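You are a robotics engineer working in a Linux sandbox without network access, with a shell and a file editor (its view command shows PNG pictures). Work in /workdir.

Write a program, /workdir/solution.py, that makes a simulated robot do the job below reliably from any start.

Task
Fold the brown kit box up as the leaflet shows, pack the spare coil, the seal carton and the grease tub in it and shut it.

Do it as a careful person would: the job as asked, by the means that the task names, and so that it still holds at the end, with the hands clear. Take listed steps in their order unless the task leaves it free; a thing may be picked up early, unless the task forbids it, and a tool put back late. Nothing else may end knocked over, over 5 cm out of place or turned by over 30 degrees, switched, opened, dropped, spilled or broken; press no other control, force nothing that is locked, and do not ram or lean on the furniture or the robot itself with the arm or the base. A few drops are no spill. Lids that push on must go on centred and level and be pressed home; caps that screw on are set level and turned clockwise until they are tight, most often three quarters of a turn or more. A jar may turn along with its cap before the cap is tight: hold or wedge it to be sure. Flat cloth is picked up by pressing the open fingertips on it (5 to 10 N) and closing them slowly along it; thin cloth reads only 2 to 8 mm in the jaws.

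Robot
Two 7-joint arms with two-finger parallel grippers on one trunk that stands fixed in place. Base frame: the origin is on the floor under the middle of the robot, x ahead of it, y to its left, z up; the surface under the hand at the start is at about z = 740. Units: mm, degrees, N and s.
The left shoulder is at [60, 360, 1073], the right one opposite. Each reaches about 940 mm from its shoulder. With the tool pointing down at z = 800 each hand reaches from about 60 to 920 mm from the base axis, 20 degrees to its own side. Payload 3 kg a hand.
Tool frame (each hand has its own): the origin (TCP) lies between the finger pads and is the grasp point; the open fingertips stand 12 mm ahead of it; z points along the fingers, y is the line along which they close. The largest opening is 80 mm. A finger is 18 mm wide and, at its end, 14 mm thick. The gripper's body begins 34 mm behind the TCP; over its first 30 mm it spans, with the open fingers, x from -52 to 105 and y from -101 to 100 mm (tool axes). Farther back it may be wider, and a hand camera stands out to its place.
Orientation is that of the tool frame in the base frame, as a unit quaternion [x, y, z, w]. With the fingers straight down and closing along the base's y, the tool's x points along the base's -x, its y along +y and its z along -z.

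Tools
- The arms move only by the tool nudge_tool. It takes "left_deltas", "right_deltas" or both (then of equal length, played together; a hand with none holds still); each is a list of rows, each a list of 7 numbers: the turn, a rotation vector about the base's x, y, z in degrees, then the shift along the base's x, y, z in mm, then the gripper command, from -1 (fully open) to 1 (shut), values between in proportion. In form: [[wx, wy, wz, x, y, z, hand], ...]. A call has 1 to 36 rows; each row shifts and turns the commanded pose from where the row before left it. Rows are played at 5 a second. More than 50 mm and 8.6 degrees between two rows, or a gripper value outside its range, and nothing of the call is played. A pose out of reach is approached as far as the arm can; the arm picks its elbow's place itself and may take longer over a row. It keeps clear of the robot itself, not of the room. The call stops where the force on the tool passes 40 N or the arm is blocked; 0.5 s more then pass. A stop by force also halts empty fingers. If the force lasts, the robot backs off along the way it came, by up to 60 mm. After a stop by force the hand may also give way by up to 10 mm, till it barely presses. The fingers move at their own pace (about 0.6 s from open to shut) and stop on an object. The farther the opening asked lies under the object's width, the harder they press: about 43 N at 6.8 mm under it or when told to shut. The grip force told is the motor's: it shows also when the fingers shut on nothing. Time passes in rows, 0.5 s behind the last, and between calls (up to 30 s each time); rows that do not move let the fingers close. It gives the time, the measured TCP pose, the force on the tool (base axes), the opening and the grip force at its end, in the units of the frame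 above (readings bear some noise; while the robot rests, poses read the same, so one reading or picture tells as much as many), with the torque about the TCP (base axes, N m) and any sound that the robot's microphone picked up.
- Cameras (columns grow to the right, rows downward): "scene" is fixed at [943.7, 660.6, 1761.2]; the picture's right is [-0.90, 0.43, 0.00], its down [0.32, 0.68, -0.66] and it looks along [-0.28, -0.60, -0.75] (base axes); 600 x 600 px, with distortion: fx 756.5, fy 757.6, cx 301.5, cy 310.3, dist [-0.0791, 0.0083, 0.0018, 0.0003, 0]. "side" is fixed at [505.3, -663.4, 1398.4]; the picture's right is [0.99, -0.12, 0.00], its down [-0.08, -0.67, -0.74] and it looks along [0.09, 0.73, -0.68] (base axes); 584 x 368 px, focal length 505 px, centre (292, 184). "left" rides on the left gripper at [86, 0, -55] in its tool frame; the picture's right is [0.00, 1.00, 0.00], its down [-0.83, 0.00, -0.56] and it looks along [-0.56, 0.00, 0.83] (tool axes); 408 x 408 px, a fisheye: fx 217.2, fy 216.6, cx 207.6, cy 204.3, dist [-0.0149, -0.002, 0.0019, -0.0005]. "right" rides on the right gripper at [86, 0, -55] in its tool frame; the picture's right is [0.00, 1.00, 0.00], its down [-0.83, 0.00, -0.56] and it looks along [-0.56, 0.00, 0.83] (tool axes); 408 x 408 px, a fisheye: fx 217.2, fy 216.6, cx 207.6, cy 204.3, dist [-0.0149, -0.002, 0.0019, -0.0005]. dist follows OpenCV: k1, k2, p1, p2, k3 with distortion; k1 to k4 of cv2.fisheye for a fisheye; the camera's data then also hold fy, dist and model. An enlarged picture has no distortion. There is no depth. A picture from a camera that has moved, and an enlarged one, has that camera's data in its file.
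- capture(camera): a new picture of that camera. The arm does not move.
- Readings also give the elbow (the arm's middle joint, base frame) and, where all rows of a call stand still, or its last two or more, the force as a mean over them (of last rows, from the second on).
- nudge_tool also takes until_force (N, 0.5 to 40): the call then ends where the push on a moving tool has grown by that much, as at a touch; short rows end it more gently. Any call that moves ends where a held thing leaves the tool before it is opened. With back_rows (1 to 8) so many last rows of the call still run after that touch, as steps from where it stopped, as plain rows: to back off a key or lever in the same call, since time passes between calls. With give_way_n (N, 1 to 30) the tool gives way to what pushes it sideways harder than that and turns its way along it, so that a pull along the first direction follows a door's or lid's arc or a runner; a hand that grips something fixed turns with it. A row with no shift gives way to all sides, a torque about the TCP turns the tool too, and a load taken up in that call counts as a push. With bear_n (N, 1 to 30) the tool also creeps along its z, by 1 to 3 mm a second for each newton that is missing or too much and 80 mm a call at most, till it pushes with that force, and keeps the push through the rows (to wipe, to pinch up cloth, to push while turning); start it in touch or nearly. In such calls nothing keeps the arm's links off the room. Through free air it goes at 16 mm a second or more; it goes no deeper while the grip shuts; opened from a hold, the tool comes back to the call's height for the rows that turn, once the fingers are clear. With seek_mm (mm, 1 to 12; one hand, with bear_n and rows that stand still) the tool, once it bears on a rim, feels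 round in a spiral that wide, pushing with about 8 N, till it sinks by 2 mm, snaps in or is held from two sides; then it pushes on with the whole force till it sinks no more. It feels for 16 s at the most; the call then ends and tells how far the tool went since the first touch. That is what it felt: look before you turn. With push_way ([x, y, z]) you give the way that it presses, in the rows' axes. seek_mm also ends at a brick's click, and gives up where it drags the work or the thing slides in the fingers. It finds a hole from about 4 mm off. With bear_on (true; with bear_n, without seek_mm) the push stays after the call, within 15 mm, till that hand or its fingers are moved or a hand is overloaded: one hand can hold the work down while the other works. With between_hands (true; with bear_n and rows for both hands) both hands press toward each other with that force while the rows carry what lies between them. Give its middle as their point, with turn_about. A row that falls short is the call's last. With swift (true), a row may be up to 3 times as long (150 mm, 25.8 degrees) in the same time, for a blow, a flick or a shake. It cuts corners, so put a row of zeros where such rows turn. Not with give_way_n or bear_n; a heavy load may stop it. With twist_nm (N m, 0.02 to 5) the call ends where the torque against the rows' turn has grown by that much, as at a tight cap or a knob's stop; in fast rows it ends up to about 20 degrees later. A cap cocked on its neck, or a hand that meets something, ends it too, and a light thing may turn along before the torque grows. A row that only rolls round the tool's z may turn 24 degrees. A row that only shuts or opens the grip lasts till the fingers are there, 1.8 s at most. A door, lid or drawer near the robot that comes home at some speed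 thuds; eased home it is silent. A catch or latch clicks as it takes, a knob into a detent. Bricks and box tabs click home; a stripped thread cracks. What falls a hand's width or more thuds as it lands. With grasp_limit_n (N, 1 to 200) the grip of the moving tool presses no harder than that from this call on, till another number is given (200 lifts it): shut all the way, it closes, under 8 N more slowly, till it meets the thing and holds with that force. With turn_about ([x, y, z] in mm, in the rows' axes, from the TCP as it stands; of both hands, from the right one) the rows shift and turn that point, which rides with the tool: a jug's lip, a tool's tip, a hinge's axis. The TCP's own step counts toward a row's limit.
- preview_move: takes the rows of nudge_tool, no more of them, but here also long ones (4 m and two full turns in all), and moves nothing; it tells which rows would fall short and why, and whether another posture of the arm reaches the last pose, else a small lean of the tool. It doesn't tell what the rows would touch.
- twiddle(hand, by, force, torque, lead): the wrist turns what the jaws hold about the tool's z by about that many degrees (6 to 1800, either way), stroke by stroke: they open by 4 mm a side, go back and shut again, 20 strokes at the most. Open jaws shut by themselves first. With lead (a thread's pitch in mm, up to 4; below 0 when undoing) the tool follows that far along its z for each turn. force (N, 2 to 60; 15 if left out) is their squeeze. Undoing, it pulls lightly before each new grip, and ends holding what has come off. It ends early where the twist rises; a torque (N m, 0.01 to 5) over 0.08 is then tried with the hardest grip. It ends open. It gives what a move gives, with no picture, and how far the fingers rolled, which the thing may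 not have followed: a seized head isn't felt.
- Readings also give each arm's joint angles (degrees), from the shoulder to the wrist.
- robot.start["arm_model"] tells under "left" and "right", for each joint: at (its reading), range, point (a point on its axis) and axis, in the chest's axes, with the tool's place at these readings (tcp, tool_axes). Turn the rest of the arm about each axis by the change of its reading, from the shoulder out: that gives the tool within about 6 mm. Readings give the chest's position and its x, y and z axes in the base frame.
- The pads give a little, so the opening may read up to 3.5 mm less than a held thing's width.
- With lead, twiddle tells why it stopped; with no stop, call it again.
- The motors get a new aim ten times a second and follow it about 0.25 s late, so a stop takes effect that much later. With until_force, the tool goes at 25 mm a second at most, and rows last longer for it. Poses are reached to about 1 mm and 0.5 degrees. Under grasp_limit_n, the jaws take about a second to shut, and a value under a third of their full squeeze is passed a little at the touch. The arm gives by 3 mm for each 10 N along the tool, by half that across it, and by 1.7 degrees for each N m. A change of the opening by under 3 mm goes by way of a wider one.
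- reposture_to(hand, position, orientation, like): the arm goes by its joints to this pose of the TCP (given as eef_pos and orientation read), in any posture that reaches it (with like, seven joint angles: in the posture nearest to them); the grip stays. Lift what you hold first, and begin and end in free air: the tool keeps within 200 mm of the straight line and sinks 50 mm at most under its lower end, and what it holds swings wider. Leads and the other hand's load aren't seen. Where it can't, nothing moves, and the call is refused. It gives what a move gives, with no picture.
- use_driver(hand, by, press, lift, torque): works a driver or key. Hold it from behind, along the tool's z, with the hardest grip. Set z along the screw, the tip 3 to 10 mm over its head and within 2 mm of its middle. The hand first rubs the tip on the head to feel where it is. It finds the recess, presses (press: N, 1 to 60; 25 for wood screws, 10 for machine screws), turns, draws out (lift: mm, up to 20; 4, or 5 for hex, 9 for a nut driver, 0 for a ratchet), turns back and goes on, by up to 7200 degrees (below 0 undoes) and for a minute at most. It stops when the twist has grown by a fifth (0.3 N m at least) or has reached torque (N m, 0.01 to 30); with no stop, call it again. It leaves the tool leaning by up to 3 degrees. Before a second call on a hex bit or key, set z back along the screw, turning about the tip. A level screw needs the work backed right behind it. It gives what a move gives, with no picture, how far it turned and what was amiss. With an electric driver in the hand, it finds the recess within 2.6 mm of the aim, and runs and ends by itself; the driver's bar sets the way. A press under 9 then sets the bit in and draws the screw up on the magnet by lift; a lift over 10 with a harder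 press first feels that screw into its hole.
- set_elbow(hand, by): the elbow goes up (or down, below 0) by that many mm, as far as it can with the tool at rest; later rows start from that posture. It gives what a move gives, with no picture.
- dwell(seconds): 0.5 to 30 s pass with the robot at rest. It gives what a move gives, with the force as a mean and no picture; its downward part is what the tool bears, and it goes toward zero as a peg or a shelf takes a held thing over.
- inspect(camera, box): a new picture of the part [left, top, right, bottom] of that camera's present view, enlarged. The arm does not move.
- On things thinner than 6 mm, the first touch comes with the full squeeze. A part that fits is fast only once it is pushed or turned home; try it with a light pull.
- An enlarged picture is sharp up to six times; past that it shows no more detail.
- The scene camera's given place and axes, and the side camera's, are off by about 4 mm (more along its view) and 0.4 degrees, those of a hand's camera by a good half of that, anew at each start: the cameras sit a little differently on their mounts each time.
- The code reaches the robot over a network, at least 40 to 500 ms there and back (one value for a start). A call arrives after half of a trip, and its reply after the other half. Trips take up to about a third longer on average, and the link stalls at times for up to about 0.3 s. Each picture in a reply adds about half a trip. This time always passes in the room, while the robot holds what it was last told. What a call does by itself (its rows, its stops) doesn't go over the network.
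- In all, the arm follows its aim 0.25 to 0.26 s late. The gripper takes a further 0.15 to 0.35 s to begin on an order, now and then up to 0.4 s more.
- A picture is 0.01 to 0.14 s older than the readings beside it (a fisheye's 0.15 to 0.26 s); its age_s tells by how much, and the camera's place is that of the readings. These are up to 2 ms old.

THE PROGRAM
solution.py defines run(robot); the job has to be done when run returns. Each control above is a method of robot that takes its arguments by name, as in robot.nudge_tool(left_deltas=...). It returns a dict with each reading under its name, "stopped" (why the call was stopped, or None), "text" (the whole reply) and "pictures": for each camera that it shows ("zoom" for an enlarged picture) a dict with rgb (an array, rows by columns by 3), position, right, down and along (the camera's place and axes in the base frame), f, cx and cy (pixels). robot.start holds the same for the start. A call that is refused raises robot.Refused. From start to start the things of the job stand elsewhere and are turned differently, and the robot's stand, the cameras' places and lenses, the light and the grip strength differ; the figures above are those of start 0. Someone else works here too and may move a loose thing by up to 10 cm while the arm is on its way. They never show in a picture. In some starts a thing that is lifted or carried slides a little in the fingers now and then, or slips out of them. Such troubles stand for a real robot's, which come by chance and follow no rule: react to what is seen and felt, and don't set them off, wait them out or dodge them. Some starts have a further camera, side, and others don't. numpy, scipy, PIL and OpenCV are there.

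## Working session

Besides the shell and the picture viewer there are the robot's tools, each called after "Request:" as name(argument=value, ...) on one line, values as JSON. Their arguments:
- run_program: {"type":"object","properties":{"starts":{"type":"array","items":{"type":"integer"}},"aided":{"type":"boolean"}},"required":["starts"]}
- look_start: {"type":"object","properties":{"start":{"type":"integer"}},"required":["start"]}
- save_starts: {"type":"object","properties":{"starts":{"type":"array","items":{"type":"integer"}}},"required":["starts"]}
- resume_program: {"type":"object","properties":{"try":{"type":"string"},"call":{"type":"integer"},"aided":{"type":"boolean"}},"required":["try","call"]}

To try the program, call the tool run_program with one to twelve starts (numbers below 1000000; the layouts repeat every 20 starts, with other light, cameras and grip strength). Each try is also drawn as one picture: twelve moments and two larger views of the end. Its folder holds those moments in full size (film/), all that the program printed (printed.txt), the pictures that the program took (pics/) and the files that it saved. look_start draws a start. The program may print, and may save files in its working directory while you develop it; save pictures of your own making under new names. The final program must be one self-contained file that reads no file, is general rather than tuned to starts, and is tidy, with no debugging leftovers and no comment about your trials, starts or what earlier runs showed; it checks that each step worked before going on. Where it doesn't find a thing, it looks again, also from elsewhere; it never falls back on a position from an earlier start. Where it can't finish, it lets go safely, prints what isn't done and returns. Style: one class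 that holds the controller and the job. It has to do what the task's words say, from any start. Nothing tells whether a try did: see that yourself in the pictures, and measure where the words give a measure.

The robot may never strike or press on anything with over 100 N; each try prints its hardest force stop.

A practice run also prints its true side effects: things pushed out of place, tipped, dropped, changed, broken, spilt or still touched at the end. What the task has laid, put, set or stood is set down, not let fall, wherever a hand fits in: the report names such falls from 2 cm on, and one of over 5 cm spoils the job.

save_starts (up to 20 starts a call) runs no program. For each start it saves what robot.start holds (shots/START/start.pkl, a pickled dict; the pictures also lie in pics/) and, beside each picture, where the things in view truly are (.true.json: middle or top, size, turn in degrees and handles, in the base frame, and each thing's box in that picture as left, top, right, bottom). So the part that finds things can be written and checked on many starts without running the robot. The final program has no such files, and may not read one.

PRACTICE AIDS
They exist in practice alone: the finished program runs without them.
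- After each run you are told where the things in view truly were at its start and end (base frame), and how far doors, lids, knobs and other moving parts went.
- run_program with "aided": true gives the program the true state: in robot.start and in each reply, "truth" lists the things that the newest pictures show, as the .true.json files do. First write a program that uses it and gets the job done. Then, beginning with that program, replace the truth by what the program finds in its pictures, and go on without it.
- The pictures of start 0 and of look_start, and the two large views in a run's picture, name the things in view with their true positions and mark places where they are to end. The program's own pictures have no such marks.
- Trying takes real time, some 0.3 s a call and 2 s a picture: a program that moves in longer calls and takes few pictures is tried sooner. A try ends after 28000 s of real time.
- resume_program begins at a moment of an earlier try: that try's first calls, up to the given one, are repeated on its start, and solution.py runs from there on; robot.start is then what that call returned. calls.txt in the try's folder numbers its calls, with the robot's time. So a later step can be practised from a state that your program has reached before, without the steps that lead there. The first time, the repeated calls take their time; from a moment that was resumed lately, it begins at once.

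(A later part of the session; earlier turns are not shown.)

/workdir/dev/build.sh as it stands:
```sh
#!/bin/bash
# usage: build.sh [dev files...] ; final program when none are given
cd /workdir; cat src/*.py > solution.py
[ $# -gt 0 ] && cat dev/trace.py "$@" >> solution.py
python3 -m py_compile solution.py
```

```bash
cd /workdir && cp dev/final_077.py solution.py; for s in 536 425 1048 1060; do echo == $s; grep -n '!m\|AGAIN\|!!' runs/079_start$s/log.txt | cut -c1-260; sed -n '/## lock the front/,$p' runs/079_start$s/log.txt | cut -c1-170 | head -60; done
```

```text
== 536
14:117 ## lay the blank straight AGAIN @440,2,-1 sw-0,2 | | d2,-1,1 
34:296 !m lift_edge:789 stopped in row 3 (left hand): F at 40 N (the readings are from after the stop); the commanded pose is now the measured one[  2. 141.   1.]sw2,8 | | d1,-4,-0 
38:315 ## fold the left side AGAIN @435,-12,1 sw-1,-1 | | d-0,0,0 
82:731 ## raise the front wall AGAIN @440,-13,2 sw-0,0 | | d-1,-0,0 
795 ## lock the front wall @441,-13,2 sw-0,0 | | d-0,0,0 
804 square_sides:897 | ls=92 rs=92 | d-0,-1,0 L-0,4,1 R1,-5,0
824    v26 n1 0.86 d-0,1,-0
839 roll_front:948 | fw=44 iw=9 wt=38 | d1,2,-0 L-3,-0,2 R-0,-2,18
851 roll_front:949 | fw=88 iw=28 lfe=89 rfe=89 wt=98 | d-0,2,-0 L10,-0,4 R-2,-3,20
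854 lock_front:987 | iw=44 | d-0,2,-0 L3,-0,3 R-2,-1,19
857 lock_front:989 | iw=39 | d-7,1,1 L1,-1,2
861 squeeze_front:970 | iw=48 | d-8,1,-0 L-1,-1,3
863 squeeze_front:971 | iw=84 wt=79 | d-1,1,1 
   W 20 20.2 1.4 [-62.8  42.8  12.7]
869 squeeze_front:972 | iw=109 wt=71 | d2,1,1 
   W 0 9.3 34.0 [-64.5  42.4  12.7]
   W 0 9.3 34.2 [-64.4  42.5  12.7]
885 press_front:1006 | iw=100 wt=80 | d3,-0,1 L-5,5,22 heard: click, click
908 press_front:1011 | fw=90 | d4,-0,1 L0,-2,10 R-4,1,14
914 press_front:1011 | iw=97 wt=83 | d4,-0,1 L1,-2,9 R-3,0,24
926 press_front:1015 | iw=94 | d2,1,1 
931    v27 n2 1.00 d-1,0,0 fw=90/89 wt=94/85 iw=90/94 lfe=82/90 rfe=93/90
The box is folded, packed and shut.
931 END | fw=89 iw=94 lbe=84 lfe=90 ls=90 rbe=87 rfe=90 rs=90 wt=85 | d-1,0,0 
== 425
79:548 ## raise the front wall AGAIN @440,-60,-0 sw-3,-2 | | d0,0,0 
640 ## lock the front wall @441,-61,0 sw-4,-2 | | d0,0,-0 
649 square_sides:897 | ls=91 rs=92 | d0,0,-0 L0,4,0 R0,-4,1
664    v24 n1 0.86 d1,0,-0
678 roll_front:948 | fw=45 iw=9 wt=35 | d2,1,-0 L-2,2,1 R-1,-1,18
688 roll_front:949 | fw=88 iw=36 lfe=90 rfe=89 wt=97 | d2,1,-0 L6,-1,5 R-3,0,18
691 lock_front:987 | iw=51 | d2,1,-0 L1,0,4 R-2,-1,18
693 lock_front:989 | iw=42 | d-8,0,1 L0,-0,3
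696 squeeze_front:970 | iw=47 | d-9,0,-0 L-2,-1,3
698 squeeze_front:971 | iw=67 wt=93 | d-3,0,-0 L0,-1,4
   W 20 21.9 8.9 [-63.4  42.   11.5]
702 squeeze_front:972 | iw=109 wt=71 | d3,1,-0 L-0,-1,3
   W 0 9.2 25.5 [-63.2  42.6  11.4]
   W 0 9.2 26.3 [-63.2  42.6  11.4]
715 press_front:1006 | iw=106 wt=74 | d3,1,-0 L-6,4,21
717 press_front:1006 | iw=101 wt=80 | d3,0,-0 L-5,5,25 heard: click, click
741 press_front:1011 | iw=98 wt=82 | d4,1,-0 L0,1,5 R-1,-2,23
745 press_front:1012 | iw=96 wt=85 | d4,1,-0 L-0,1,6
757    v25 n2 1.00 d0,0,-0 fw=88/89 wt=91/84 iw=90/95 lfe=93/90 rfe=93/90
reset right [210.  41.] -2
The box is folded, packed and shut.
761 END | fw=89 iw=95 lbe=86 lfe=90 ls=90 rbe=86 rfe=90 rs=90 wt=84 | d0,0,-0 
== 1048
5:!! touch 21.7 58.3
6:!! touch 21.6 58.3
8:54 ## move the seal carton aside AGAIN @547,43,-30 sw3,-0 | | d1,1,-0 
16:122 !! the grease tub has slipped out w=80.0,9.6 | | d1,1,-0 
20:141 ## move the grease tub aside AGAIN @547,43,-30 sw1,2 | | d1,2,-0 
23:166 !! the grease tub has slipped out w=80.0,13.1 | | d1,2,-0 
27:186 ## move the grease tub aside AGAIN @545,44,-30 sw1,2 | | d2,1,0 
883 ## lock the front wall @507,3,2 sw0,1 | | d-0,1,0 
894 square_sides:897 | ls=92 rs=92 | d-0,-0,0 L0,3,-0 R-0,-3,1
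916    v32 n1 0.87 d-0,1,0
933 roll_front:948 | fl=3 fw=39 iw=10 wt=46 | d0,1,0 L-3,-0,0 R-3,-1,20
945 roll_front:949 | fl=0 fw=88 iw=32 lfe=90 wt=98 | d1,1,0 L6,-1,5 R-1,1,20
949 lock_front:987 | iw=47 | d1,1,0 L2,-1,4 R-0,1,19
953 lock_front:989 | iw=41 | d-8,0,0 
957 squeeze_front:970 | iw=47 | d-8,0,0 L-1,1,4
961 squeeze_front:971 | iw=65 wt=94 | d-2,0,0 
   W 20 22.4 14.9 [-62.5  41.4  11.4]
966 squeeze_front:972 | iw=109 rfe=90 wt=71 | d4,0,0 L-1,1,5
   W 0 9.2 30.1 [-62.9  41.2  11.7]
   W 0 9.2 30.2 [-62.9  41.3  11.7]
981 press_front:1006 | iw=100 wt=81 | d4,-1,0 L-4,4,20 heard: click, click
1019 press_front:1012 | iw=97 wt=83 | d4,0,0 L-0,0,4
1034    v33 n2 1.00 d0,0,0 fw=90/89 wt=91/83 iw=90/96 lfe=81/90 rfe=93/90
The box is folded, packed and shut.
1034 END | fw=89 iw=96 lbe=86 lfe=90 ls=90 rbe=88 rfe=90 rs=90 wt=83 | d0,0,0 
== 1060
520 ## lock the front wall @509,3,-1 sw1,1 | | d-0,-1,1 
528 square_sides:897 | ls=92 rs=92 | d-0,1,-0 L-0,3,1 R1,-3,-0
545    v20 n1 0.86 d-0,-1,-0
558 roll_front:948 | fw=39 iw=10 wt=42 | d2,1,-0 L-4,1,0 R-3,-1,20
569 roll_front:949 | fw=89 iw=31 lfe=90 rfe=90 wt=98 | d1,1,-0 L9,1,4 R-2,-3,21
571 lock_front:987 | iw=49 | d1,1,-0 L2,0,4 R-2,-1,20
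574 lock_front:989 | iw=41 | d-8,-0,1 L1,1,3
576 squeeze_front:970 | iw=47 | d-10,-0,1 L-1,1,2
579 squeeze_front:971 | iw=72 wt=90 | d-3,-0,-0 L0,-1,4
   W 20 21.2 6.0 [-63.6  43.2  11.4]
583 squeeze_front:972 | iw=101 wt=80 | d3,0,-0 
   W 0 9.2 24.6 [-63.8  43.6  10.7]
   W 0 9.2 24.7 [-63.8  43.6  10.7]
595 press_front:1006 | | d3,-1,-0 L-6,3,20 heard: click, click
618 press_front:1011 | iw=98 wt=83 | d4,-1,1 L3,-1,8 R-3,-1,19
622 press_front:1011 | iw=95 wt=86 | d4,0,1 L4,-2,6 R-7,-5,30
636    v21 n2 1.00 d-0,-1,-0 fw=90/89 wt=91/86 iw=90/93 lfe=81/90 rfe=93/90
The box is folded, packed and shut.
636 END | fw=89 iw=93 lbe=88 lfe=90 ls=90 rbe=84 rfe=90 rs=90 wt=86 | d-0,-1,-0 
```

```bash
cd /workdir && sed -n 785,792p solution.py; sed -n 24,46p runs/079_start536/log.txt | cut -c1-220; grep -n -i 'stop' runs/079_start536/calls.txt | cut -c1-300 | head; head -c 600 runs/079_start536/calls.txt
```

```text
        self.travel({hand: beside(6, 14)})
        self.go(hand, beside(4, 5), step=2, still=1)
        self.skim(hand)
        hold()
        self.creep(hand, -out, force, 12)
        marks = [0, *range(6, angle - 1, 8), angle]
        for start, end in zip(marks, marks[1:]):
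            ease = out * np.clip((self.force(hand) @ out - force) * .12, -.6, .6)
220 lift_edge:793 | rs=39 | d1,2,-0 L-2,7,22 R1,-10,2
222 lift_edge:793 | rs=49 | d1,2,-0 L-3,7,21 R-2,-8,3
224 lift_edge:793 | rs=54 | d1,2,-0 L-3,6,21 R4,-6,2
226 lift_edge:796 | rs=25 | d1,2,-0 L-3,6,22
231    v11 n1 0.84 d-1,-0,-0 rs=25/25
244 overfold:811 | rs=87 | d-1,-0,-0 L-2,6,21 R-1,-4,-0
249 overfold:813 | rbe=-35 rfe=-35 rs=149 | d-1,-0,-0 L-0,6,20 R-4,-9,16
259 overfold:815 | rs=91 | d-1,-0,-0 L-1,6,22
268    v12 n2 1.00 d-1,0,-0 rs=93/91 rfe=-35/-33 rbe=-34/-33
268 ## fold the left side @434,-8,0 sw-1,-2 | | d-1,0,-0 
296 !m lift_edge:789 stopped in row 3 (left hand): F at 40 N (the readings are from after the stop); the commanded pose is now the measured one[  2. 141.   1.]sw2,8 | | d1,-4,-0 
reset left [ 8. -1.] -3
reset right [ 8. -1.] -3
315    v13 n2 1.00 d-0,0,0 ls=1/0
315 ## fold the left side AGAIN @435,-12,1 sw-1,-1 | | d-0,0,0 
353 lift_edge:793 | ls=6 | d1,-1,0 L1,11,-1 R-3,-5,23
355 lift_edge:793 | ls=12 | d1,-1,0 L3,12,-2 R-4,-5,23
357 lift_edge:793 | ls=21 | d1,-1,0 L1,9,-1 R-4,-6,23
359 lift_edge:793 | ls=31 | d1,-1,0 L2,6,-2 R-3,-7,23
361 lift_edge:793 | ls=39 | d1,-1,0 L2,8,1 R-4,-5,22
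364 lift_edge:793 | ls=47 | d1,-1,0 L2,6,1 R-3,-6,23
365 lift_edge:793 | ls=21 | d1,-1,0 R-3,-5,22
373    v14 n1 0.82 d-1,0,0 ls=22/21
1 3.7 s nudge_tool
2 3.9 s capture
3 4.3 s capture
4 7.0 s nudge_tool
5 10.8 s nudge_tool
6 11.1 s capture
7 13.2 s nudge_tool
8 13.5 s capture
9 15.4 s nudge_tool
10 17.6 s nudge_tool
11 20.8 s nudge_tool
12 22.8 s nudge_tool
13 25.7 s nudge_tool
14 29.5 s nudge_tool
15 31.7 s nudge_tool
16 33.9 s nudge_tool
17 40.5 s nudge_tool
18 40.8 s capture
19 41.2 s capture
20 44.2 s nudge_tool
21 48.0 s nudge_tool
22 48.3 s capture
23 52.0 s nudge_tool
24 52.3 s capture
25 54.2 s nudge_tool
26 56.5 s nudge_tool
27 59.3 s nudge_tool
28 61.2 s nudge_tool
29 67.2 s nudge_tool
30 70.8 s nudge_tool
31 72.8
```

```bash
cd /workdir && python3 - <<'E'
import re
a=open('src/a_model.py').read(); b=open('src/b_motion.py').read()
print(repr(a[-30:]), repr(b[:30]))
open('src/a_model.py','w').write(a.rstrip('\n')+'\n')
open('src/b_motion.py','w').write('\n\n'+b.lstrip('\n'))
E
dev/build.sh; diff solution.py dev/final_077.py; cp solution.py dev/final_080.py; python3 -m pyflakes solution.py 2>&1 | head; grep -n 'open(\|truth\|imwrite\|pickle' solution.py; awk 'length>120' solution.py | wc -l
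```

```text
'1, shift=4)\n    return mask\n\n\n' '\nclass KitBoxJob:\n    """The c'
193a194
> 
python3.13: No module named pyflakes
0
```

Request:
run_program(starts=[540,541,542,543,544,545,546,547,548,549,550,551])

```text
start 540: the program ran to its end; ended at 1339 s after 613 calls; force stops 0; side effects: none; picture: runs/080_start540/film.png
truly, at the start (base frame, mm): brown kit box middle [551.0, -33.0, 741.0], turned -102.0 degrees; spare coil middle [527.0, 180.0, 754.0], turned 120.0 degrees; brown kit box inside top [553.0, -34.0, 743.0], turned -102.0 degrees; seal carton middle [693.0, 196.0, 753.0], turned 73.0 degrees; grease tub middle [635.0, -268.0, 754.0], turned 151.0 degrees; brown kit box right back ear middle [619.0, -152.0, 741.0], turned to 0.0 degrees (shut 90.0, open 0.0); brown kit box right lid wing middle [708.0, -160.0, 741.0], turned to 0.0 degrees (shut 90.0, open 0.0); brown kit box right side middle [530.0, -135.0, 741.0], turned to 0.0 degrees (shut 90.0, open 0.0); locating ring middle [538.0, 402.0, 745.0], turned 90.0 degrees; sprue bush middle [628.0, 407.0, 761.0], turned -90.0 degrees; brown kit box back wall middle [640.0, -52.0, 741.0], turned to -0.0 degrees (shut 90.0, open 0.0); brown kit box lid middle [724.0, -69.0, 741.0], turned to 0.0 degrees (shut 90.0, open 0.0); lifting eye middle [688.0, 407.0, 773.0], turned -90.0 degrees; spacer block middle [443.0, 457.0, 757.0], turned -90.0 degrees; brown kit box left front ear middle [481.0, 86.0, 741.0], turned to -0.0 degrees (shut 90.0, open 0.0); core insert middle [538.0, 465.0, 751.0], turned -90.0 degrees
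truly, at the end (base frame, mm): brown kit box middle [439.0, 2.0, 741.0], turned -91.0 degrees; brown kit box inside top [441.0, 2.0, 743.0], turned -91.0 degrees; grease tub middle [475.0, -30.0, 756.0], turned 149.0 degrees; brown kit box right lid wing middle [443.0, -74.0, 767.0], turned to 94.0 degrees (shut 90.0, open 0.0); brown kit box right side middle [438.0, -80.0, 763.0], turned to 89.3 degrees (shut 90.0, open 0.0); brown kit box right back ear middle [505.0, -56.0, 763.0], turned to 89.4 degrees (shut 90.0, open 0.0); brown kit box lid middle [446.0, 2.0, 783.0], turned to 93.7 degrees (shut 90.0, open 0.0); brown kit box right front ear middle [373.0, -52.0, 763.0], turned to 89.5 degrees (shut 90.0, open 0.0); brown kit box back wall middle [509.0, 2.0, 763.0], turned to 87.1 degrees (shut 90.0, open 0.0); brown kit box wall top middle [373.0, 3.0, 785.0], turned to 84.2 degrees (shut 90.0, open 0.0); brown kit box lid flap middle [381.0, 3.0, 765.0], turned to 85.8 degrees (shut 90.0, open 0.0); brown kit box inner wall middle [377.0, 3.0, 764.0], turned to 94.8 degrees (shut 90.0, open 0.0); brown kit box front wall middle [370.0, 3.0, 763.0], turned to 89.3 degrees (shut 90.0, open 0.0); locating ring middle [538.0, 402.0, 745.0], turned 90.0 degrees; brown kit box left back ear middle [506.0, 59.0, 763.0], turned to 89.3 degrees (shut 90.0, open 0.0); spacer block middle [443.0, 457.0, 757.0], turned -90.0 degrees
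truly, parts that move: brown kit box right back ear turns from 90 (shut) to 0 (open) degrees: 0 at the start, -62.5 to 151 on the way, 89.4 at the end; brown kit box right lid wing turns from 90 (shut) to 0 (open) degrees: 0 at the start, 0 to 161.4 on the way, 94 at the end; brown kit box right side turns from 90 (shut) to 0 (open) degrees: 0 at the start, 0 to 155.7 on the way, 89.3 at the end; brown kit box back wall turns from 90 (shut) to 0 (open) degrees: -0 at the start, -2.1 to 90.6 on the way, 87.1 at the end; brown kit box lid turns from 90 (shut) to 0 (open) degrees: 0 at the start, -0.2 to 93.7 on the way, 93.7 at the end; brown kit box left front ear turns from 90 (shut) to 0 (open) degrees: -0 at the start, -53.7 to 156.2 on the way, 89.5 at the end; brown kit box right front ear turns from 90 (shut) to 0 (open) degrees: -0 at the start, -62.5 to 148.8 on the way, 89.5 at the end; brown kit box left side turns from 90 (shut) to 0 (open) degrees: 0 at the start, 0 to 153 on the way, 89.9 at the end
The box is folded, packed and shut.

start 541: the program ran to its end; ended at 1367 s after 599 calls; force stops 0; side effects: none; picture: runs/080_start541/film.png
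truly, at the start (base frame, mm): brown kit box middle [390.0, -89.0, 741.0], turned -114.0 degrees; spare coil middle [427.0, 166.0, 754.0], turned -111.0 degrees; brown kit box inside top [391.0, -90.0, 743.0], turned -114.0 degrees; seal carton middle [531.0, 97.0, 753.0], turned -155.0 degrees; grease tub middle [425.0, -312.0, 754.0], turned 148.0 degrees; sprue bush middle [528.0, 257.0, 761.0], turned -90.0 degrees; lifting eye middle [588.0, 257.0, 773.0], turned -90.0 degrees; locating ring middle [438.0, 252.0, 745.0], turned 90.0 degrees; brown kit box right lid wing middle [514.0, -248.0, 741.0], turned to 0.0 degrees (shut 90.0, open 0.0); brown kit box right back ear middle [429.0, -220.0, 741.0], turned to 0.0 degrees (shut 90.0, open 0.0); guide pillar middle [528.0, 317.0, 761.0], turned -90.0 degrees; return spring middle [588.0, 317.0, 769.0], turned -90.0 degrees; brown kit box left side middle [432.0, 5.0, 741.0], turned to 0.0 degrees (shut 90.0, open 0.0); brown kit box lid middle [550.0, -162.0, 741.0], turned to -0.0 degrees (shut 90.0, open 0.0); brown kit box back wall middle [472.0, -127.0, 741.0], turned to -0.0 degrees (shut 90.0, open 0.0); pin holder middle [558.0, 317.0, 754.0], turned -90.0 degrees
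truly, at the end (base frame, mm): brown kit box middle [425.0, -67.0, 741.0], turned -90.0 degrees; spare coil middle [463.0, -27.0, 757.0], turned -90.0 degrees; brown kit box inside top [427.0, -67.0, 743.0], turned -90.0 degrees; seal carton middle [401.0, -64.0, 756.0], turned 89.0 degrees; grease tub middle [459.0, -97.0, 756.0], turned 147.0 degrees; brown kit box right lid wing middle [430.0, -142.0, 768.0], turned to 94.6 degrees (shut 90.0, open 0.0); brown kit box right side middle [425.0, -148.0, 763.0], turned to 89.3 degrees (shut 90.0, open 0.0); brown kit box left lid wing middle [430.0, 10.0, 767.0], turned to 92.4 degrees (shut 90.0, open 0.0); brown kit box left side middle [426.0, 15.0, 763.0], turned to 89.6 degrees (shut 90.0, open 0.0); brown kit box right back ear middle [491.0, -124.0, 763.0], turned to 89.3 degrees (shut 90.0, open 0.0); brown kit box left back ear middle [491.0, -9.0, 763.0], turned to 89.3 degrees (shut 90.0, open 0.0); brown kit box lid middle [433.0, -67.0, 784.0], turned to 93.7 degrees (shut 90.0, open 0.0); brown kit box right front ear middle [360.0, -121.0, 763.0], turned to 89.5 degrees (shut 90.0, open 0.0); sprue bush middle [528.0, 257.0, 761.0], turned -90.0 degrees; brown kit box left front ear middle [360.0, -12.0, 763.0], turned to 89.5 degrees (shut 90.0, open 0.0); locating ring middle [438.0, 252.0, 745.0], turned 90.0 degrees
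truly, parts that move: brown kit box right lid wing turns from 90 (shut) to 0 (open) degrees: 0 at the start, 0 to 162 on the way, 94.6 at the end; brown kit box right back ear turns from 90 (shut) to 0 (open) degrees: 0 at the start, -64.4 to 153.7 on the way, 89.3 at the end; brown kit box left side turns from 90 (shut) to 0 (open) degrees: 0 at the start, -0.1 to 154.2 on the way, 89.6 at the end; brown kit box lid turns from 90 (shut) to 0 (open) degrees: -0 at the start, -0.2 to 93.7 on the way, 93.7 at the end; brown kit box back wall turns from 90 (shut) to 0 (open) degrees: -0 at the start, -2.6 to 90.6 on the way, 87.1 at the end; brown kit box right side turns from 90 (shut) to 0 (open) degrees: 0 at the start, 0 to 156.3 on the way, 89.3 at the end; brown kit box lid flap turns from 90 (shut) to 0 (open) degrees: 0 at the start, 0 to 104.8 on the way, 85.8 at the end; brown kit box left back ear turns from 90 (shut) to 0 (open) degrees: 0 at the start, -57.6 to 155.7 on the way, 89.3 at the end
The box is folded, packed and shut.

start 542: the program ran to its end; ended at 1492 s after 671 calls; force stops 0; side effects: none; picture: runs/080_start542/film.png
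truly, at the start (base frame, mm): brown kit box middle [473.0, -91.0, 741.0], turned -87.0 degrees; spare coil middle [474.0, 64.0, 754.0], turned 155.0 degrees; brown kit box inside top [475.0, -91.0, 743.0], turned -87.0 degrees; seal carton middle [621.0, 98.0, 753.0], turned 0.0 degrees; grease tub middle [370.0, -325.0, 754.0], turned 88.0 degrees; lifting eye middle [588.0, 307.0, 773.0], turned -90.0 degrees; brown kit box left lid wing middle [647.0, 11.0, 741.0], turned to 0.0 degrees (shut 90.0, open 0.0); sprue bush middle [528.0, 307.0, 761.0], turned -90.0 degrees; brown kit box left back ear middle [558.0, 16.0, 741.0], turned to 0.0 degrees (shut 90.0, open 0.0); return spring middle [588.0, 367.0, 769.0], turned -90.0 degrees; brown kit box right back ear middle [568.0, -189.0, 741.0], turned to 0.0 degrees (shut 90.0, open 0.0); brown kit box right side middle [478.0, -194.0, 741.0], turned to 0.0 degrees (shut 90.0, open 0.0); pin holder middle [558.0, 367.0, 754.0], turned -90.0 degrees; guide pillar middle [528.0, 367.0, 761.0], turned -90.0 degrees; brown kit box left side middle [468.0, 12.0, 741.0], turned to 0.0 degrees (shut 90.0, open 0.0); brown kit box lid middle [649.0, -82.0, 741.0], turned to 0.0 degrees (shut 90.0, open 0.0)
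truly, at the end (base frame, mm): brown kit box middle [421.0, -11.0, 741.0], turned -90.0 degrees; spare coil middle [462.0, 28.0, 757.0], turned -90.0 degrees; brown kit box inside top [423.0, -11.0, 743.0], turned -90.0 degrees; grease tub middle [454.0, -42.0, 756.0], turned 87.0 degrees; brown kit box right lid wing middle [425.0, -87.0, 767.0], turned to 94.3 degrees (shut 90.0, open 0.0); brown kit box right side middle [421.0, -93.0, 763.0], turned to 89.3 degrees (shut 90.0, open 0.0); brown kit box right back ear middle [487.0, -69.0, 763.0], turned to 89.4 degrees (shut 90.0, open 0.0); sprue bush middle [528.0, 307.0, 761.0], turned -90.0 degrees; brown kit box lid middle [428.0, -11.0, 783.0], turned to 94.1 degrees (shut 90.0, open 0.0); brown kit box right front ear middle [355.0, -65.0, 763.0], turned to 89.5 degrees (shut 90.0, open 0.0); lifting eye middle [588.0, 307.0, 773.0], turned -90.0 degrees; brown kit box back wall middle [491.0, -11.0, 763.0], turned to 87.2 degrees (shut 90.0, open 0.0); locating ring middle [438.0, 302.0, 745.0], turned 90.0 degrees; brown kit box wall top middle [355.0, -10.0, 785.0], turned to 84.5 degrees (shut 90.0, open 0.0); core insert middle [438.0, 365.0, 751.0], turned -90.0 degrees; brown kit box lid flap middle [363.0, -10.0, 765.0], turned to 85.5 degrees (shut 90.0, open 0.0)
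truly, parts that move: brown kit box left lid wing turns from 90 (shut) to 0 (open) degrees: 0 at the start, -0.1 to 160.8 on the way, 91.6 at the end; brown kit box left back ear turns from 90 (shut) to 0 (open) degrees: 0 at the start, -70.8 to 152.6 on the way, 89.3 at the end; brown kit box right back ear turns from 90 (shut) to 0 (open) degrees: 0 at the start, -64.3 to 153 on the way, 89.4 at the end; brown kit box right side turns from 90 (shut) to 0 (open) degrees: 0 at the start, 0 to 156.2 on the way, 89.3 at the end; brown kit box left side turns from 90 (shut) to 0 (open) degrees: 0 at the start, 0 to 158.2 on the way, 89.7 at the end; brown kit box lid turns from 90 (shut) to 0 (open) degrees: 0 at the start, -0.3 to 94.1 on the way, 94.1 at the end; brown kit box right front ear turns from 90 (shut) to 0 (open) degrees: -0 at the start, -63.5 to 149.1 on the way, 89.5 at the end; brown kit box back wall turns from 90 (shut) to 0 (open) degrees: -0 at the start, -2.3 to 90.6 on the way, 87.2 at the end
The box is folded, packed and shut.

start 543: the program ran to its end; ended at 1433 s after 657 calls; force stops 0; side effects: none; picture: runs/080_start543/film.png
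truly, at the start (base frame, mm): brown kit box middle [412.0, -26.0, 741.0], turned -23.0 degrees; spare coil middle [663.0, 337.0, 754.0], turned 160.0 degrees; brown kit box inside top [413.0, -24.0, 743.0], turned -23.0 degrees; seal carton middle [359.0, 291.0, 753.0], turned 37.0 degrees; grease tub middle [563.0, -177.0, 754.0], turned 168.0 degrees; lifting eye middle [588.0, 407.0, 773.0], turned -90.0 degrees; sprue bush middle [528.0, 407.0, 761.0], turned -90.0 degrees; brown kit box right side middle [507.0, -65.0, 741.0], turned to 0.0 degrees (shut 90.0, open 0.0); brown kit box right front ear middle [471.0, -151.0, 741.0], turned to -0.0 degrees (shut 90.0, open 0.0); return spring middle [588.0, 467.0, 769.0], turned -90.0 degrees; brown kit box right back ear middle [542.0, 18.0, 741.0], turned to 0.0 degrees (shut 90.0, open 0.0); guide pillar middle [528.0, 467.0, 761.0], turned -90.0 degrees; brown kit box lid flap middle [511.0, 212.0, 741.0], turned to 0.0 degrees (shut 90.0, open 0.0); pin holder middle [558.0, 467.0, 754.0], turned -90.0 degrees; brown kit box front wall middle [377.0, -109.0, 741.0], turned to -0.0 degrees (shut 90.0, open 0.0); locating ring middle [438.0, 402.0, 745.0], turned 90.0 degrees
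truly, at the end (base frame, mm): brown kit box middle [428.0, -1.0, 741.0], turned -90.0 degrees; spare coil middle [453.0, 37.0, 757.0], turned -91.0 degrees; brown kit box inside top [430.0, -1.0, 743.0], turned -90.0 degrees; seal carton middle [399.0, 2.0, 756.0], turned 89.0 degrees; grease tub middle [461.0, -32.0, 756.0], turned 78.0 degrees; brown kit box right lid wing middle [433.0, -76.0, 767.0], turned to 95.0 degrees (shut 90.0, open 0.0); brown kit box right side middle [428.0, -83.0, 763.0], turned to 89.3 degrees (shut 90.0, open 0.0); brown kit box right back ear middle [494.0, -58.0, 763.0], turned to 89.3 degrees (shut 90.0, open 0.0); brown kit box lid middle [435.0, -1.0, 783.0], turned to 94.0 degrees (shut 90.0, open 0.0); brown kit box right front ear middle [362.0, -56.0, 763.0], turned to 89.5 degrees (shut 90.0, open 0.0); brown kit box back wall middle [498.0, -1.0, 763.0], turned to 87.1 degrees (shut 90.0, open 0.0); brown kit box wall top middle [362.0, -1.0, 785.0], turned to 83.4 degrees (shut 90.0, open 0.0); sprue bush middle [528.0, 407.0, 761.0], turned -90.0 degrees; brown kit box lid flap middle [370.0, -1.0, 765.0], turned to 85.6 degrees (shut 90.0, open 0.0); brown kit box inner wall middle [366.0, -1.0, 764.0], turned to 95.6 degrees (shut 90.0, open 0.0); brown kit box front wall middle [358.0, -1.0, 763.0], turned to 89.3 degrees (shut 90.0, open 0.0)
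truly, parts that move: brown kit box right side turns from 90 (shut) to 0 (open) degrees: 0 at the start, 0 to 153.8 on the way, 89.3 at the end; brown kit box right front ear turns from 90 (shut) to 0 (open) degrees: -0 at the start, -56.4 to 152.8 on the way, 89.5 at the end; brown kit box right back ear turns from 90 (shut) to 0 (open) degrees: 0 at the start, -56.4 to 151.3 on the way, 89.3 at the end; brown kit box lid flap turns from 90 (shut) to 0 (open) degrees: 0 at the start, 0 to 105.9 on the way, 85.6 at the end; brown kit box front wall turns from 90 (shut) to 0 (open) degrees: -0 at the start, -0.1 to 90.6 on the way, 89.3 at the end; brown kit box lid turns from 90 (shut) to 0 (open) degrees: 0 at the start, -1 to 94 on the way, 94 at the end; brown kit box left lid wing turns from 90 (shut) to 0 (open) degrees: 0 at the start, 0 to 162.5 on the way, 92 at the end; brown kit box right lid wing turns from 90 (shut) to 0 (open) degrees: 0 at the start, 0 to 162.8 on the way, 95 at the end
The box is folded, packed and shut.

start 544: the program ran to its end; ended at 1463 s after 710 calls; force stops 0; side effects: none; picture: runs/080_start544/film.png
truly, at the start (base frame, mm): brown kit box middle [573.0, 26.0, 741.0], turned -104.0 degrees; spare coil middle [573.0, 183.0, 754.0], turned 147.0 degrees; brown kit box inside top [575.0, 26.0, 743.0], turned -104.0 degrees; seal carton middle [719.0, 180.0, 753.0], turned -41.0 degrees; grease tub middle [629.0, -245.0, 754.0], turned 106.0 degrees; brown kit box right side middle [549.0, -74.0, 741.0], turned to 0.0 degrees (shut 90.0, open 0.0); brown kit box right back ear middle [636.0, -95.0, 741.0], turned to 0.0 degrees (shut 90.0, open 0.0); brown kit box right front ear middle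 [459.0, -52.0, 741.0], turned to -0.0 degrees (shut 90.0, open 0.0); brown kit box right lid wing middle [725.0, -106.0, 741.0], turned to 0.0 degrees (shut 90.0, open 0.0); brown kit box back wall middle [661.0, 5.0, 741.0], turned to -0.0 degrees (shut 90.0, open 0.0); brown kit box left front ear middle [508.0, 149.0, 741.0], turned to -0.0 degrees (shut 90.0, open 0.0); locating ring middle [538.0, 352.0, 745.0], turned 90.0 degrees; spacer block middle [443.0, 407.0, 757.0], turned -90.0 degrees; brown kit box front wall middle [485.0, 48.0, 741.0], turned to -0.0 degrees (shut 90.0, open 0.0); brown kit box lid middle [745.0, -15.0, 741.0], turned to -0.0 degrees (shut 90.0, open 0.0); sprue bush middle [628.0, 357.0, 761.0], turned -90.0 degrees
truly, at the end (base frame, mm): brown kit box middle [439.0, 1.0, 741.0], turned -90.0 degrees; spare coil middle [479.0, 41.0, 757.0], turned -90.0 degrees; brown kit box inside top [440.0, 1.0, 743.0], turned -90.0 degrees; seal carton middle [414.0, 3.0, 756.0], turned 90.0 degrees; brown kit box right lid wing middle [443.0, -75.0, 767.0], turned to 95.0 degrees (shut 90.0, open 0.0); brown kit box right side middle [438.0, -81.0, 763.0], turned to 89.6 degrees (shut 90.0, open 0.0); brown kit box lid middle [446.0, 1.0, 783.0], turned to 93.7 degrees (shut 90.0, open 0.0); brown kit box right front ear middle [373.0, -53.0, 763.0], turned to 89.5 degrees (shut 90.0, open 0.0); brown kit box back wall middle [509.0, 1.0, 763.0], turned to 87.1 degrees (shut 90.0, open 0.0); brown kit box wall top middle [373.0, 1.0, 785.0], turned to 85.7 degrees (shut 90.0, open 0.0); locating ring middle [538.0, 352.0, 745.0], turned 90.0 degrees; brown kit box lid flap middle [381.0, 1.0, 765.0], turned to 85.8 degrees (shut 90.0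, open 0.0); spacer block middle [443.0, 407.0, 757.0], turned -90.0 degrees; brown kit box inner wall middle [377.0, 1.0, 764.0], turned to 93.4 degrees (shut 90.0, open 0.0); brown kit box front wall middle [369.0, 1.0, 763.0], turned to 89.3 degrees (shut 90.0, open 0.0); sprue bush middle [628.0, 357.0, 761.0], turned -90.0 degrees
truly, parts that move: brown kit box right side turns from 90 (shut) to 0 (open) degrees: 0 at the start, 0 to 155.9 on the way, 89.6 at the end; brown kit box right back ear turns from 90 (shut) to 0 (open) degrees: 0 at the start, -63.3 to 153.3 on the way, 89.3 at the end; brown kit box right front ear turns from 90 (shut) to 0 (open) degrees: -0 at the start, -63.1 to 143.2 on the way, 89.5 at the end; brown kit box right lid wing turns from 90 (shut) to 0 (open) degrees: 0 at the start, -0.1 to 162.8 on the way, 95 at the end; brown kit box back wall turns from 90 (shut) to 0 (open) degrees: -0 at the start, -3 to 90.6 on the way, 87.1 at the end; brown kit box left front ear turns from 90 (shut) to 0 (open) degrees: -0 at the start, -60.7 to 151.8 on the way, 89.5 at the end; brown kit box front wall turns from 90 (shut) to 0 (open) degrees: -0 at the start, -0.1 to 90.8 on the way, 89.3 at the end; brown kit box lid turns from 90 (shut) to 0 (open) degrees: -0 at the start, -0.4 to 93.7 on the way, 93.7 at the end
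The box is folded, packed and shut.

start 545: the program ran to its end; ended at 1576 s after 675 calls; force stops 0; side effects: none; picture: runs/080_start545/film.png
truly, at the start (base frame, mm): brown kit box middle [458.0, -85.0, 741.0], turned -102.0 degrees; spare coil middle [360.0, 112.0, 754.0], turned 30.0 degrees; brown kit box inside top [459.0, -85.0, 743.0], turned -102.0 degrees; seal carton middle [637.0, 60.0, 753.0], turned 18.0 degrees; grease tub middle [516.0, -310.0, 754.0], turned 111.0 degrees; lifting eye middle [588.0, 257.0, 773.0], turned -90.0 degrees; brown kit box right back ear middle [524.0, -205.0, 741.0], turned to 0.0 degrees (shut 90.0, open 0.0); brown kit box right side middle [436.0, -186.0, 741.0], turned to 0.0 degrees (shut 90.0, open 0.0); sprue bush middle [528.0, 257.0, 761.0], turned -90.0 degrees; brown kit box right lid wing middle [613.0, -214.0, 741.0], turned to 0.0 degrees (shut 90.0, open 0.0); return spring middle [588.0, 317.0, 769.0], turned -90.0 degrees; brown kit box left back ear middle [567.0, -3.0, 741.0], turned to 0.0 degrees (shut 90.0, open 0.0); brown kit box right front ear middle [345.0, -166.0, 741.0], turned to -0.0 degrees (shut 90.0, open 0.0); brown kit box back wall middle [546.0, -104.0, 741.0], turned to -0.0 degrees (shut 90.0, open 0.0); brown kit box left side middle [479.0, 16.0, 741.0], turned to 0.0 degrees (shut 90.0, open 0.0); guide pillar middle [528.0, 317.0, 761.0], turned -90.0 degrees
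truly, at the end (base frame, mm): brown kit box middle [420.0, -56.0, 741.0], turned -90.0 degrees; spare coil middle [461.0, -18.0, 757.0], turned -90.0 degrees; brown kit box inside top [421.0, -56.0, 743.0], turned -90.0 degrees; seal carton middle [396.0, -53.0, 756.0], turned -90.0 degrees; grease tub middle [455.0, -84.0, 756.0], turned 111.0 degrees; brown kit box right lid wing middle [424.0, -131.0, 767.0], turned to 95.4 degrees (shut 90.0, open 0.0); brown kit box right side middle [420.0, -137.0, 763.0], turned to 89.5 degrees (shut 90.0, open 0.0); brown kit box right back ear middle [486.0, -113.0, 763.0], turned to 89.3 degrees (shut 90.0, open 0.0); sprue bush middle [528.0, 257.0, 761.0], turned -90.0 degrees; brown kit box lid middle [427.0, -56.0, 783.0], turned to 94.0 degrees (shut 90.0, open 0.0); guide pillar middle [528.0, 317.0, 761.0], turned -90.0 degrees; lifting eye middle [588.0, 257.0, 773.0], turned -90.0 degrees; brown kit box right front ear middle [354.0, -110.0, 763.0], turned to 89.5 degrees (shut 90.0, open 0.0); brown kit box back wall middle [490.0, -56.0, 763.0], turned to 87.1 degrees (shut 90.0, open 0.0); core insert middle [438.0, 315.0, 751.0], turned -90.0 degrees; return spring middle [588.0, 317.0, 769.0], turned -90.0 degrees
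truly, parts that move: brown kit box right back ear turns from 90 (shut) to 0 (open) degrees: 0 at the start, -60.1 to 150.2 on the way, 89.3 at the end; brown kit box right side turns from 90 (shut) to 0 (open) degrees: 0 at the start, 0 to 155 on the way, 89.5 at the end; brown kit box right lid wing turns from 90 (shut) to 0 (open) degrees: 0 at the start, 0 to 163.5 on the way, 95.4 at the end; brown kit box left back ear turns from 90 (shut) to 0 (open) degrees: 0 at the start, -69.6 to 152.8 on the way, 89.3 at the end; brown kit box right front ear turns from 90 (shut) to 0 (open) degrees: -0 at the start, -60.2 to 149.5 on the way, 89.5 at the end; brown kit box back wall turns from 90 (shut) to 0 (open) degrees: -0 at the start, -1.9 to 90.6 on the way, 87.1 at the end; brown kit box left side turns from 90 (shut) to 0 (open) degrees: 0 at the start, -0.1 to 157.9 on the way, 90 at the end; brown kit box left front ear turns from 90 (shut) to 0 (open) degrees: -0 at the start, -62.3 to 152.5 on the way, 89.5 at the end
The box is folded, packed and shut.

start 546: the program ran to its end; ended at 1219 s after 613 calls; force stops 0; side effects: none; picture: runs/080_start546/film.png
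truly, at the start (base frame, mm): brown kit box middle [501.0, -19.0, 741.0], turned -81.0 degrees; spare coil middle [554.0, 274.0, 754.0], turned -129.0 degrees; brown kit box inside top [503.0, -19.0, 743.0], turned -81.0 degrees; seal carton middle [448.0, 188.0, 753.0], turned 98.0 degrees; grease tub middle [731.0, -208.0, 754.0], turned 0.0 degrees; sprue bush middle [628.0, 357.0, 761.0], turned -90.0 degrees; lifting eye middle [688.0, 357.0, 773.0], turned -90.0 degrees; guide pillar middle [628.0, 417.0, 761.0], turned -90.0 degrees; locating ring middle [538.0, 352.0, 745.0], turned 90.0 degrees; core insert middle [538.0, 415.0, 751.0], turned -90.0 degrees; return spring middle [688.0, 417.0, 769.0], turned -90.0 degrees; pin holder middle [658.0, 417.0, 754.0], turned -90.0 degrees; guide pillar middle [628.0, 477.0, 761.0], turned -90.0 degrees; brown kit box right back ear middle [605.0, -107.0, 741.0], turned to 0.0 degrees (shut 90.0, open 0.0); spacer block middle [443.0, 407.0, 757.0], turned -90.0 degrees; core insert middle [538.0, 477.0, 751.0], turned -90.0 degrees
truly, at the end (base frame, mm): brown kit box middle [443.0, -8.0, 741.0], turned -90.0 degrees; spare coil middle [479.0, 29.0, 757.0], turned -90.0 degrees; brown kit box inside top [445.0, -8.0, 743.0], turned -90.0 degrees; seal carton middle [419.0, -6.0, 756.0], turned -90.0 degrees; grease tub middle [477.0, -39.0, 756.0], turned 1.0 degrees; brown kit box right lid wing middle [447.0, -84.0, 768.0], turned to 92.9 degrees (shut 90.0, open 0.0); brown kit box right side middle [443.0, -90.0, 763.0], turned to 89.3 degrees (shut 90.0, open 0.0); brown kit box right back ear middle [509.0, -65.0, 763.0], turned to 89.3 degrees (shut 90.0, open 0.0); brown kit box lid middle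 [450.0, -8.0, 784.0], turned to 93.5 degrees (shut 90.0, open 0.0); brown kit box right front ear middle [377.0, -62.0, 763.0], turned to 89.5 degrees (shut 90.0, open 0.0); brown kit box back wall middle [513.0, -8.0, 763.0], turned to 87.1 degrees (shut 90.0, open 0.0); brown kit box wall top middle [377.0, -8.0, 785.0], turned to 83.5 degrees (shut 90.0, open 0.0); locating ring middle [538.0, 352.0, 745.0], turned 90.0 degrees; brown kit box lid flap middle [385.0, -8.0, 766.0], turned to 86.0 degrees (shut 90.0, open 0.0); spacer block middle [443.0, 407.0, 757.0], turned -90.0 degrees; brown kit box inner wall middle [381.0, -8.0, 764.0], turned to 95.5 degrees (shut 90.0, open 0.0)
truly, parts that move: brown kit box right back ear turns from 90 (shut) to 0 (open) degrees: 0 at the start, -64.6 to 153.4 on the way, 89.3 at the end; brown kit box right front ear turns from 90 (shut) to 0 (open) degrees: -0 at the start, -64.6 to 145.7 on the way, 89.5 at the end; brown kit box right side turns from 90 (shut) to 0 (open) degrees: 0 at the start, 0 to 156.3 on the way, 89.3 at the end; brown kit box left side turns from 90 (shut) to 0 (open) degrees: 0 at the start, 0 to 154.7 on the way, 89.8 at the end; brown kit box left back ear turns from 90 (shut) to 0 (open) degrees: 0 at the start, -59.3 to 150.5 on the way, 89.3 at the end; brown kit box left front ear turns from 90 (shut) to 0 (open) degrees: -0 at the start, -59.3 to 149.2 on the way, 89.5 at the end; brown kit box front wall turns from 90 (shut) to 0 (open) degrees: -0 at the start, -0.1 to 90.7 on the way, 89.3 at the end; brown kit box wall top turns from 90 (shut) to 0 (open) degrees: -0 at the start, -1 to 97.8 on the way, 83.5 at the end
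The box is folded, packed and shut.

start 547: the program ran to its end; ended at 1468 s after 664 calls; force stops 0; side effects: none; picture: runs/080_start547/film.png
truly, at the start (base frame, mm): brown kit box middle [469.0, 36.0, 741.0], turned -83.0 degrees; spare coil middle [591.0, 187.0, 754.0], turned -26.0 degrees; brown kit box inside top [471.0, 36.0, 743.0], turned -83.0 degrees; seal carton middle [377.0, 203.0, 753.0], turned -110.0 degrees; grease tub middle [458.0, -159.0, 754.0], turned 169.0 degrees; lifting eye middle [588.0, 307.0, 773.0], turned -90.0 degrees; return spring middle [588.0, 367.0, 769.0], turned -90.0 degrees; sprue bush middle [528.0, 307.0, 761.0], turned -90.0 degrees; guide pillar middle [528.0, 367.0, 761.0], turned -90.0 degrees; return spring middle [588.0, 427.0, 769.0], turned -90.0 degrees; pin holder middle [558.0, 367.0, 754.0], turned -90.0 degrees; guide pillar middle [528.0, 427.0, 761.0], turned -90.0 degrees; core insert middle [438.0, 365.0, 751.0], turned -90.0 degrees; locating ring middle [438.0, 302.0, 745.0], turned 90.0 degrees; core insert middle [438.0, 427.0, 751.0], turned -90.0 degrees; brown kit box left back ear middle [546.0, 149.0, 741.0], turned to 0.0 degrees (shut 90.0, open 0.0)
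truly, at the end (base frame, mm): brown kit box middle [420.0, -19.0, 741.0], turned -90.0 degrees; spare coil middle [457.0, 18.0, 757.0], turned -91.0 degrees; brown kit box inside top [422.0, -19.0, 743.0], turned -90.0 degrees; seal carton middle [396.0, -18.0, 756.0], turned -90.0 degrees; grease tub middle [454.0, -50.0, 756.0], turned 78.0 degrees; brown kit box right lid wing middle [424.0, -95.0, 768.0], turned to 96.2 degrees (shut 90.0, open 0.0); brown kit box right side middle [420.0, -101.0, 763.0], turned to 89.3 degrees (shut 90.0, open 0.0); brown kit box right back ear middle [486.0, -77.0, 763.0], turned to 89.3 degrees (shut 90.0, open 0.0); sprue bush middle [528.0, 307.0, 761.0], turned -90.0 degrees; brown kit box lid middle [427.0, -19.0, 784.0], turned to 93.7 degrees (shut 90.0, open 0.0); brown kit box right front ear middle [354.0, -74.0, 763.0], turned to 89.5 degrees (shut 90.0, open 0.0); lifting eye middle [588.0, 307.0, 773.0], turned -90.0 degrees; brown kit box back wall middle [490.0, -19.0, 763.0], turned to 87.1 degrees (shut 90.0, open 0.0); locating ring middle [438.0, 302.0, 745.0], turned 90.0 degrees; guide pillar middle [528.0, 367.0, 761.0], turned -90.0 degrees; brown kit box wall top middle [354.0, -19.0, 785.0], turned to 84.8 degrees (shut 90.0, open 0.0)
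truly, parts that move: brown kit box left back ear turns from 90 (shut) to 0 (open) degrees: 0 at the start, -64.9 to 154 on the way, 89.3 at the end; brown kit box left side turns from 90 (shut) to 0 (open) degrees: 0 at the start, 0 to 156.4 on the way, 89.7 at the end; brown kit box right side turns from 90 (shut) to 0 (open) degrees: 0 at the start, 0 to 155.1 on the way, 89.3 at the end; brown kit box left front ear turns from 90 (shut) to 0 (open) degrees: -0 at the start, -63.4 to 147.7 on the way, 89.5 at the end; brown kit box right front ear turns from 90 (shut) to 0 (open) degrees: -0 at the start, -60.8 to 152.2 on the way, 89.5 at the end; brown kit box left lid wing turns from 90 (shut) to 0 (open) degrees: 0 at the start, -0.1 to 161.1 on the way, 93.3 at the end; brown kit box lid turns from 90 (shut) to 0 (open) degrees: -0 at the start, -0.3 to 93.7 on the way, 93.7 at the end; brown kit box back wall turns from 90 (shut) to 0 (open) degrees: -0 at the start, -2.7 to 90.6 on the way, 87.1 at the end
The box is folded, packed and shut.

start 548: the program ran to its end; ended at 1539 s after 661 calls; force stops 0; side effects: none; picture: runs/080_start548/film.png
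truly, at the start (base frame, mm): brown kit box middle [548.0, 44.0, 741.0], turned -120.0 degrees; spare coil middle [686.0, 206.0, 754.0], turned 122.0 degrees; brown kit box inside top [550.0, 43.0, 743.0], turned -120.0 degrees; seal carton middle [546.0, 239.0, 753.0], turned 4.0 degrees; grease tub middle [505.0, -140.0, 754.0], turned -63.0 degrees; brown kit box right back ear middle [575.0, -91.0, 741.0], turned to 0.0 degrees (shut 90.0, open 0.0); brown kit box right lid wing middle [657.0, -126.0, 741.0], turned to 0.0 degrees (shut 90.0, open 0.0); brown kit box right side middle [497.0, -46.0, 741.0], turned to 0.0 degrees (shut 90.0, open 0.0); brown kit box back wall middle [627.0, -2.0, 741.0], turned to -0.0 degrees (shut 90.0, open 0.0); brown kit box lid middle [701.0, -44.0, 741.0], turned to -0.0 degrees (shut 90.0, open 0.0); locating ring middle [538.0, 352.0, 745.0], turned 90.0 degrees; spacer block middle [443.0, 407.0, 757.0], turned -90.0 degrees; sprue bush middle [628.0, 357.0, 761.0], turned -90.0 degrees; brown kit box lid flap middle [771.0, -84.0, 741.0], turned to 0.0 degrees (shut 90.0, open 0.0); core insert middle [538.0, 415.0, 751.0], turned -90.0 degrees; brown kit box right front ear middle [416.0, 0.0, 741.0], turned to -0.0 degrees (shut 90.0, open 0.0)
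truly, at the end (base frame, mm): brown kit box middle [439.0, -2.0, 741.0], turned -90.0 degrees; spare coil middle [469.0, 35.0, 757.0], turned 91.0 degrees; brown kit box inside top [441.0, -2.0, 743.0], turned -90.0 degrees; seal carton middle [417.0, 0.0, 756.0], turned -91.0 degrees; brown kit box right lid wing middle [444.0, -79.0, 767.0], turned to 92.3 degrees (shut 90.0, open 0.0); brown kit box right side middle [439.0, -84.0, 763.0], turned to 89.6 degrees (shut 90.0, open 0.0); brown kit box lid middle [447.0, -2.0, 783.0], turned to 93.9 degrees (shut 90.0, open 0.0); brown kit box right front ear middle [373.0, -56.0, 763.0], turned to 89.5 degrees (shut 90.0, open 0.0); brown kit box back wall middle [510.0, -3.0, 763.0], turned to 87.1 degrees (shut 90.0, open 0.0); brown kit box wall top middle [373.0, -2.0, 785.0], turned to 83.7 degrees (shut 90.0, open 0.0); locating ring middle [538.0, 352.0, 745.0], turned 90.0 degrees; brown kit box lid flap middle [382.0, -2.0, 765.0], turned to 85.6 degrees (shut 90.0, open 0.0); brown kit box inner wall middle [377.0, -2.0, 764.0], turned to 95.3 degrees (shut 90.0, open 0.0); spacer block middle [443.0, 407.0, 757.0], turned -90.0 degrees; brown kit box front wall middle [370.0, -2.0, 763.0], turned to 89.3 degrees (shut 90.0, open 0.0); sprue bush middle [628.0, 357.0, 761.0], turned -90.0 degrees
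truly, parts that move: brown kit box right back ear turns from 90 (shut) to 0 (open) degrees: 0 at the start, -61.6 to 154.6 on the way, 89.3 at the end; brown kit box right lid wing turns from 90 (shut) to 0 (open) degrees: 0 at the start, -0.1 to 157.7 on the way, 92.3 at the end; brown kit box right side turns from 90 (shut) to 0 (open) degrees: 0 at the start, 0 to 155.4 on the way, 89.6 at the end; brown kit box back wall turns from 90 (shut) to 0 (open) degrees: -0 at the start, -2.7 to 90.6 on the way, 87.1 at the end; brown kit box lid turns from 90 (shut) to 0 (open) degrees: -0 at the start, -0.3 to 93.9 on the way, 93.9 at the end; brown kit box lid flap turns from 90 (shut) to 0 (open) degrees: 0 at the start, 0 to 105.4 on the way, 85.6 at the end; brown kit box right front ear turns from 90 (shut) to 0 (open) degrees: -0 at the start, -61.7 to 146.8 on the way, 89.5 at the end; brown kit box left front ear turns from 90 (shut) to 0 (open) degrees: -0 at the start, -63.7 to 147.6 on the way, 89.5 at the end
The box is folded, packed and shut.

start 549: the program ran to its end; ended at 1215 s after 582 calls; force stops 0; side effects: none; picture: runs/080_start549/film.png
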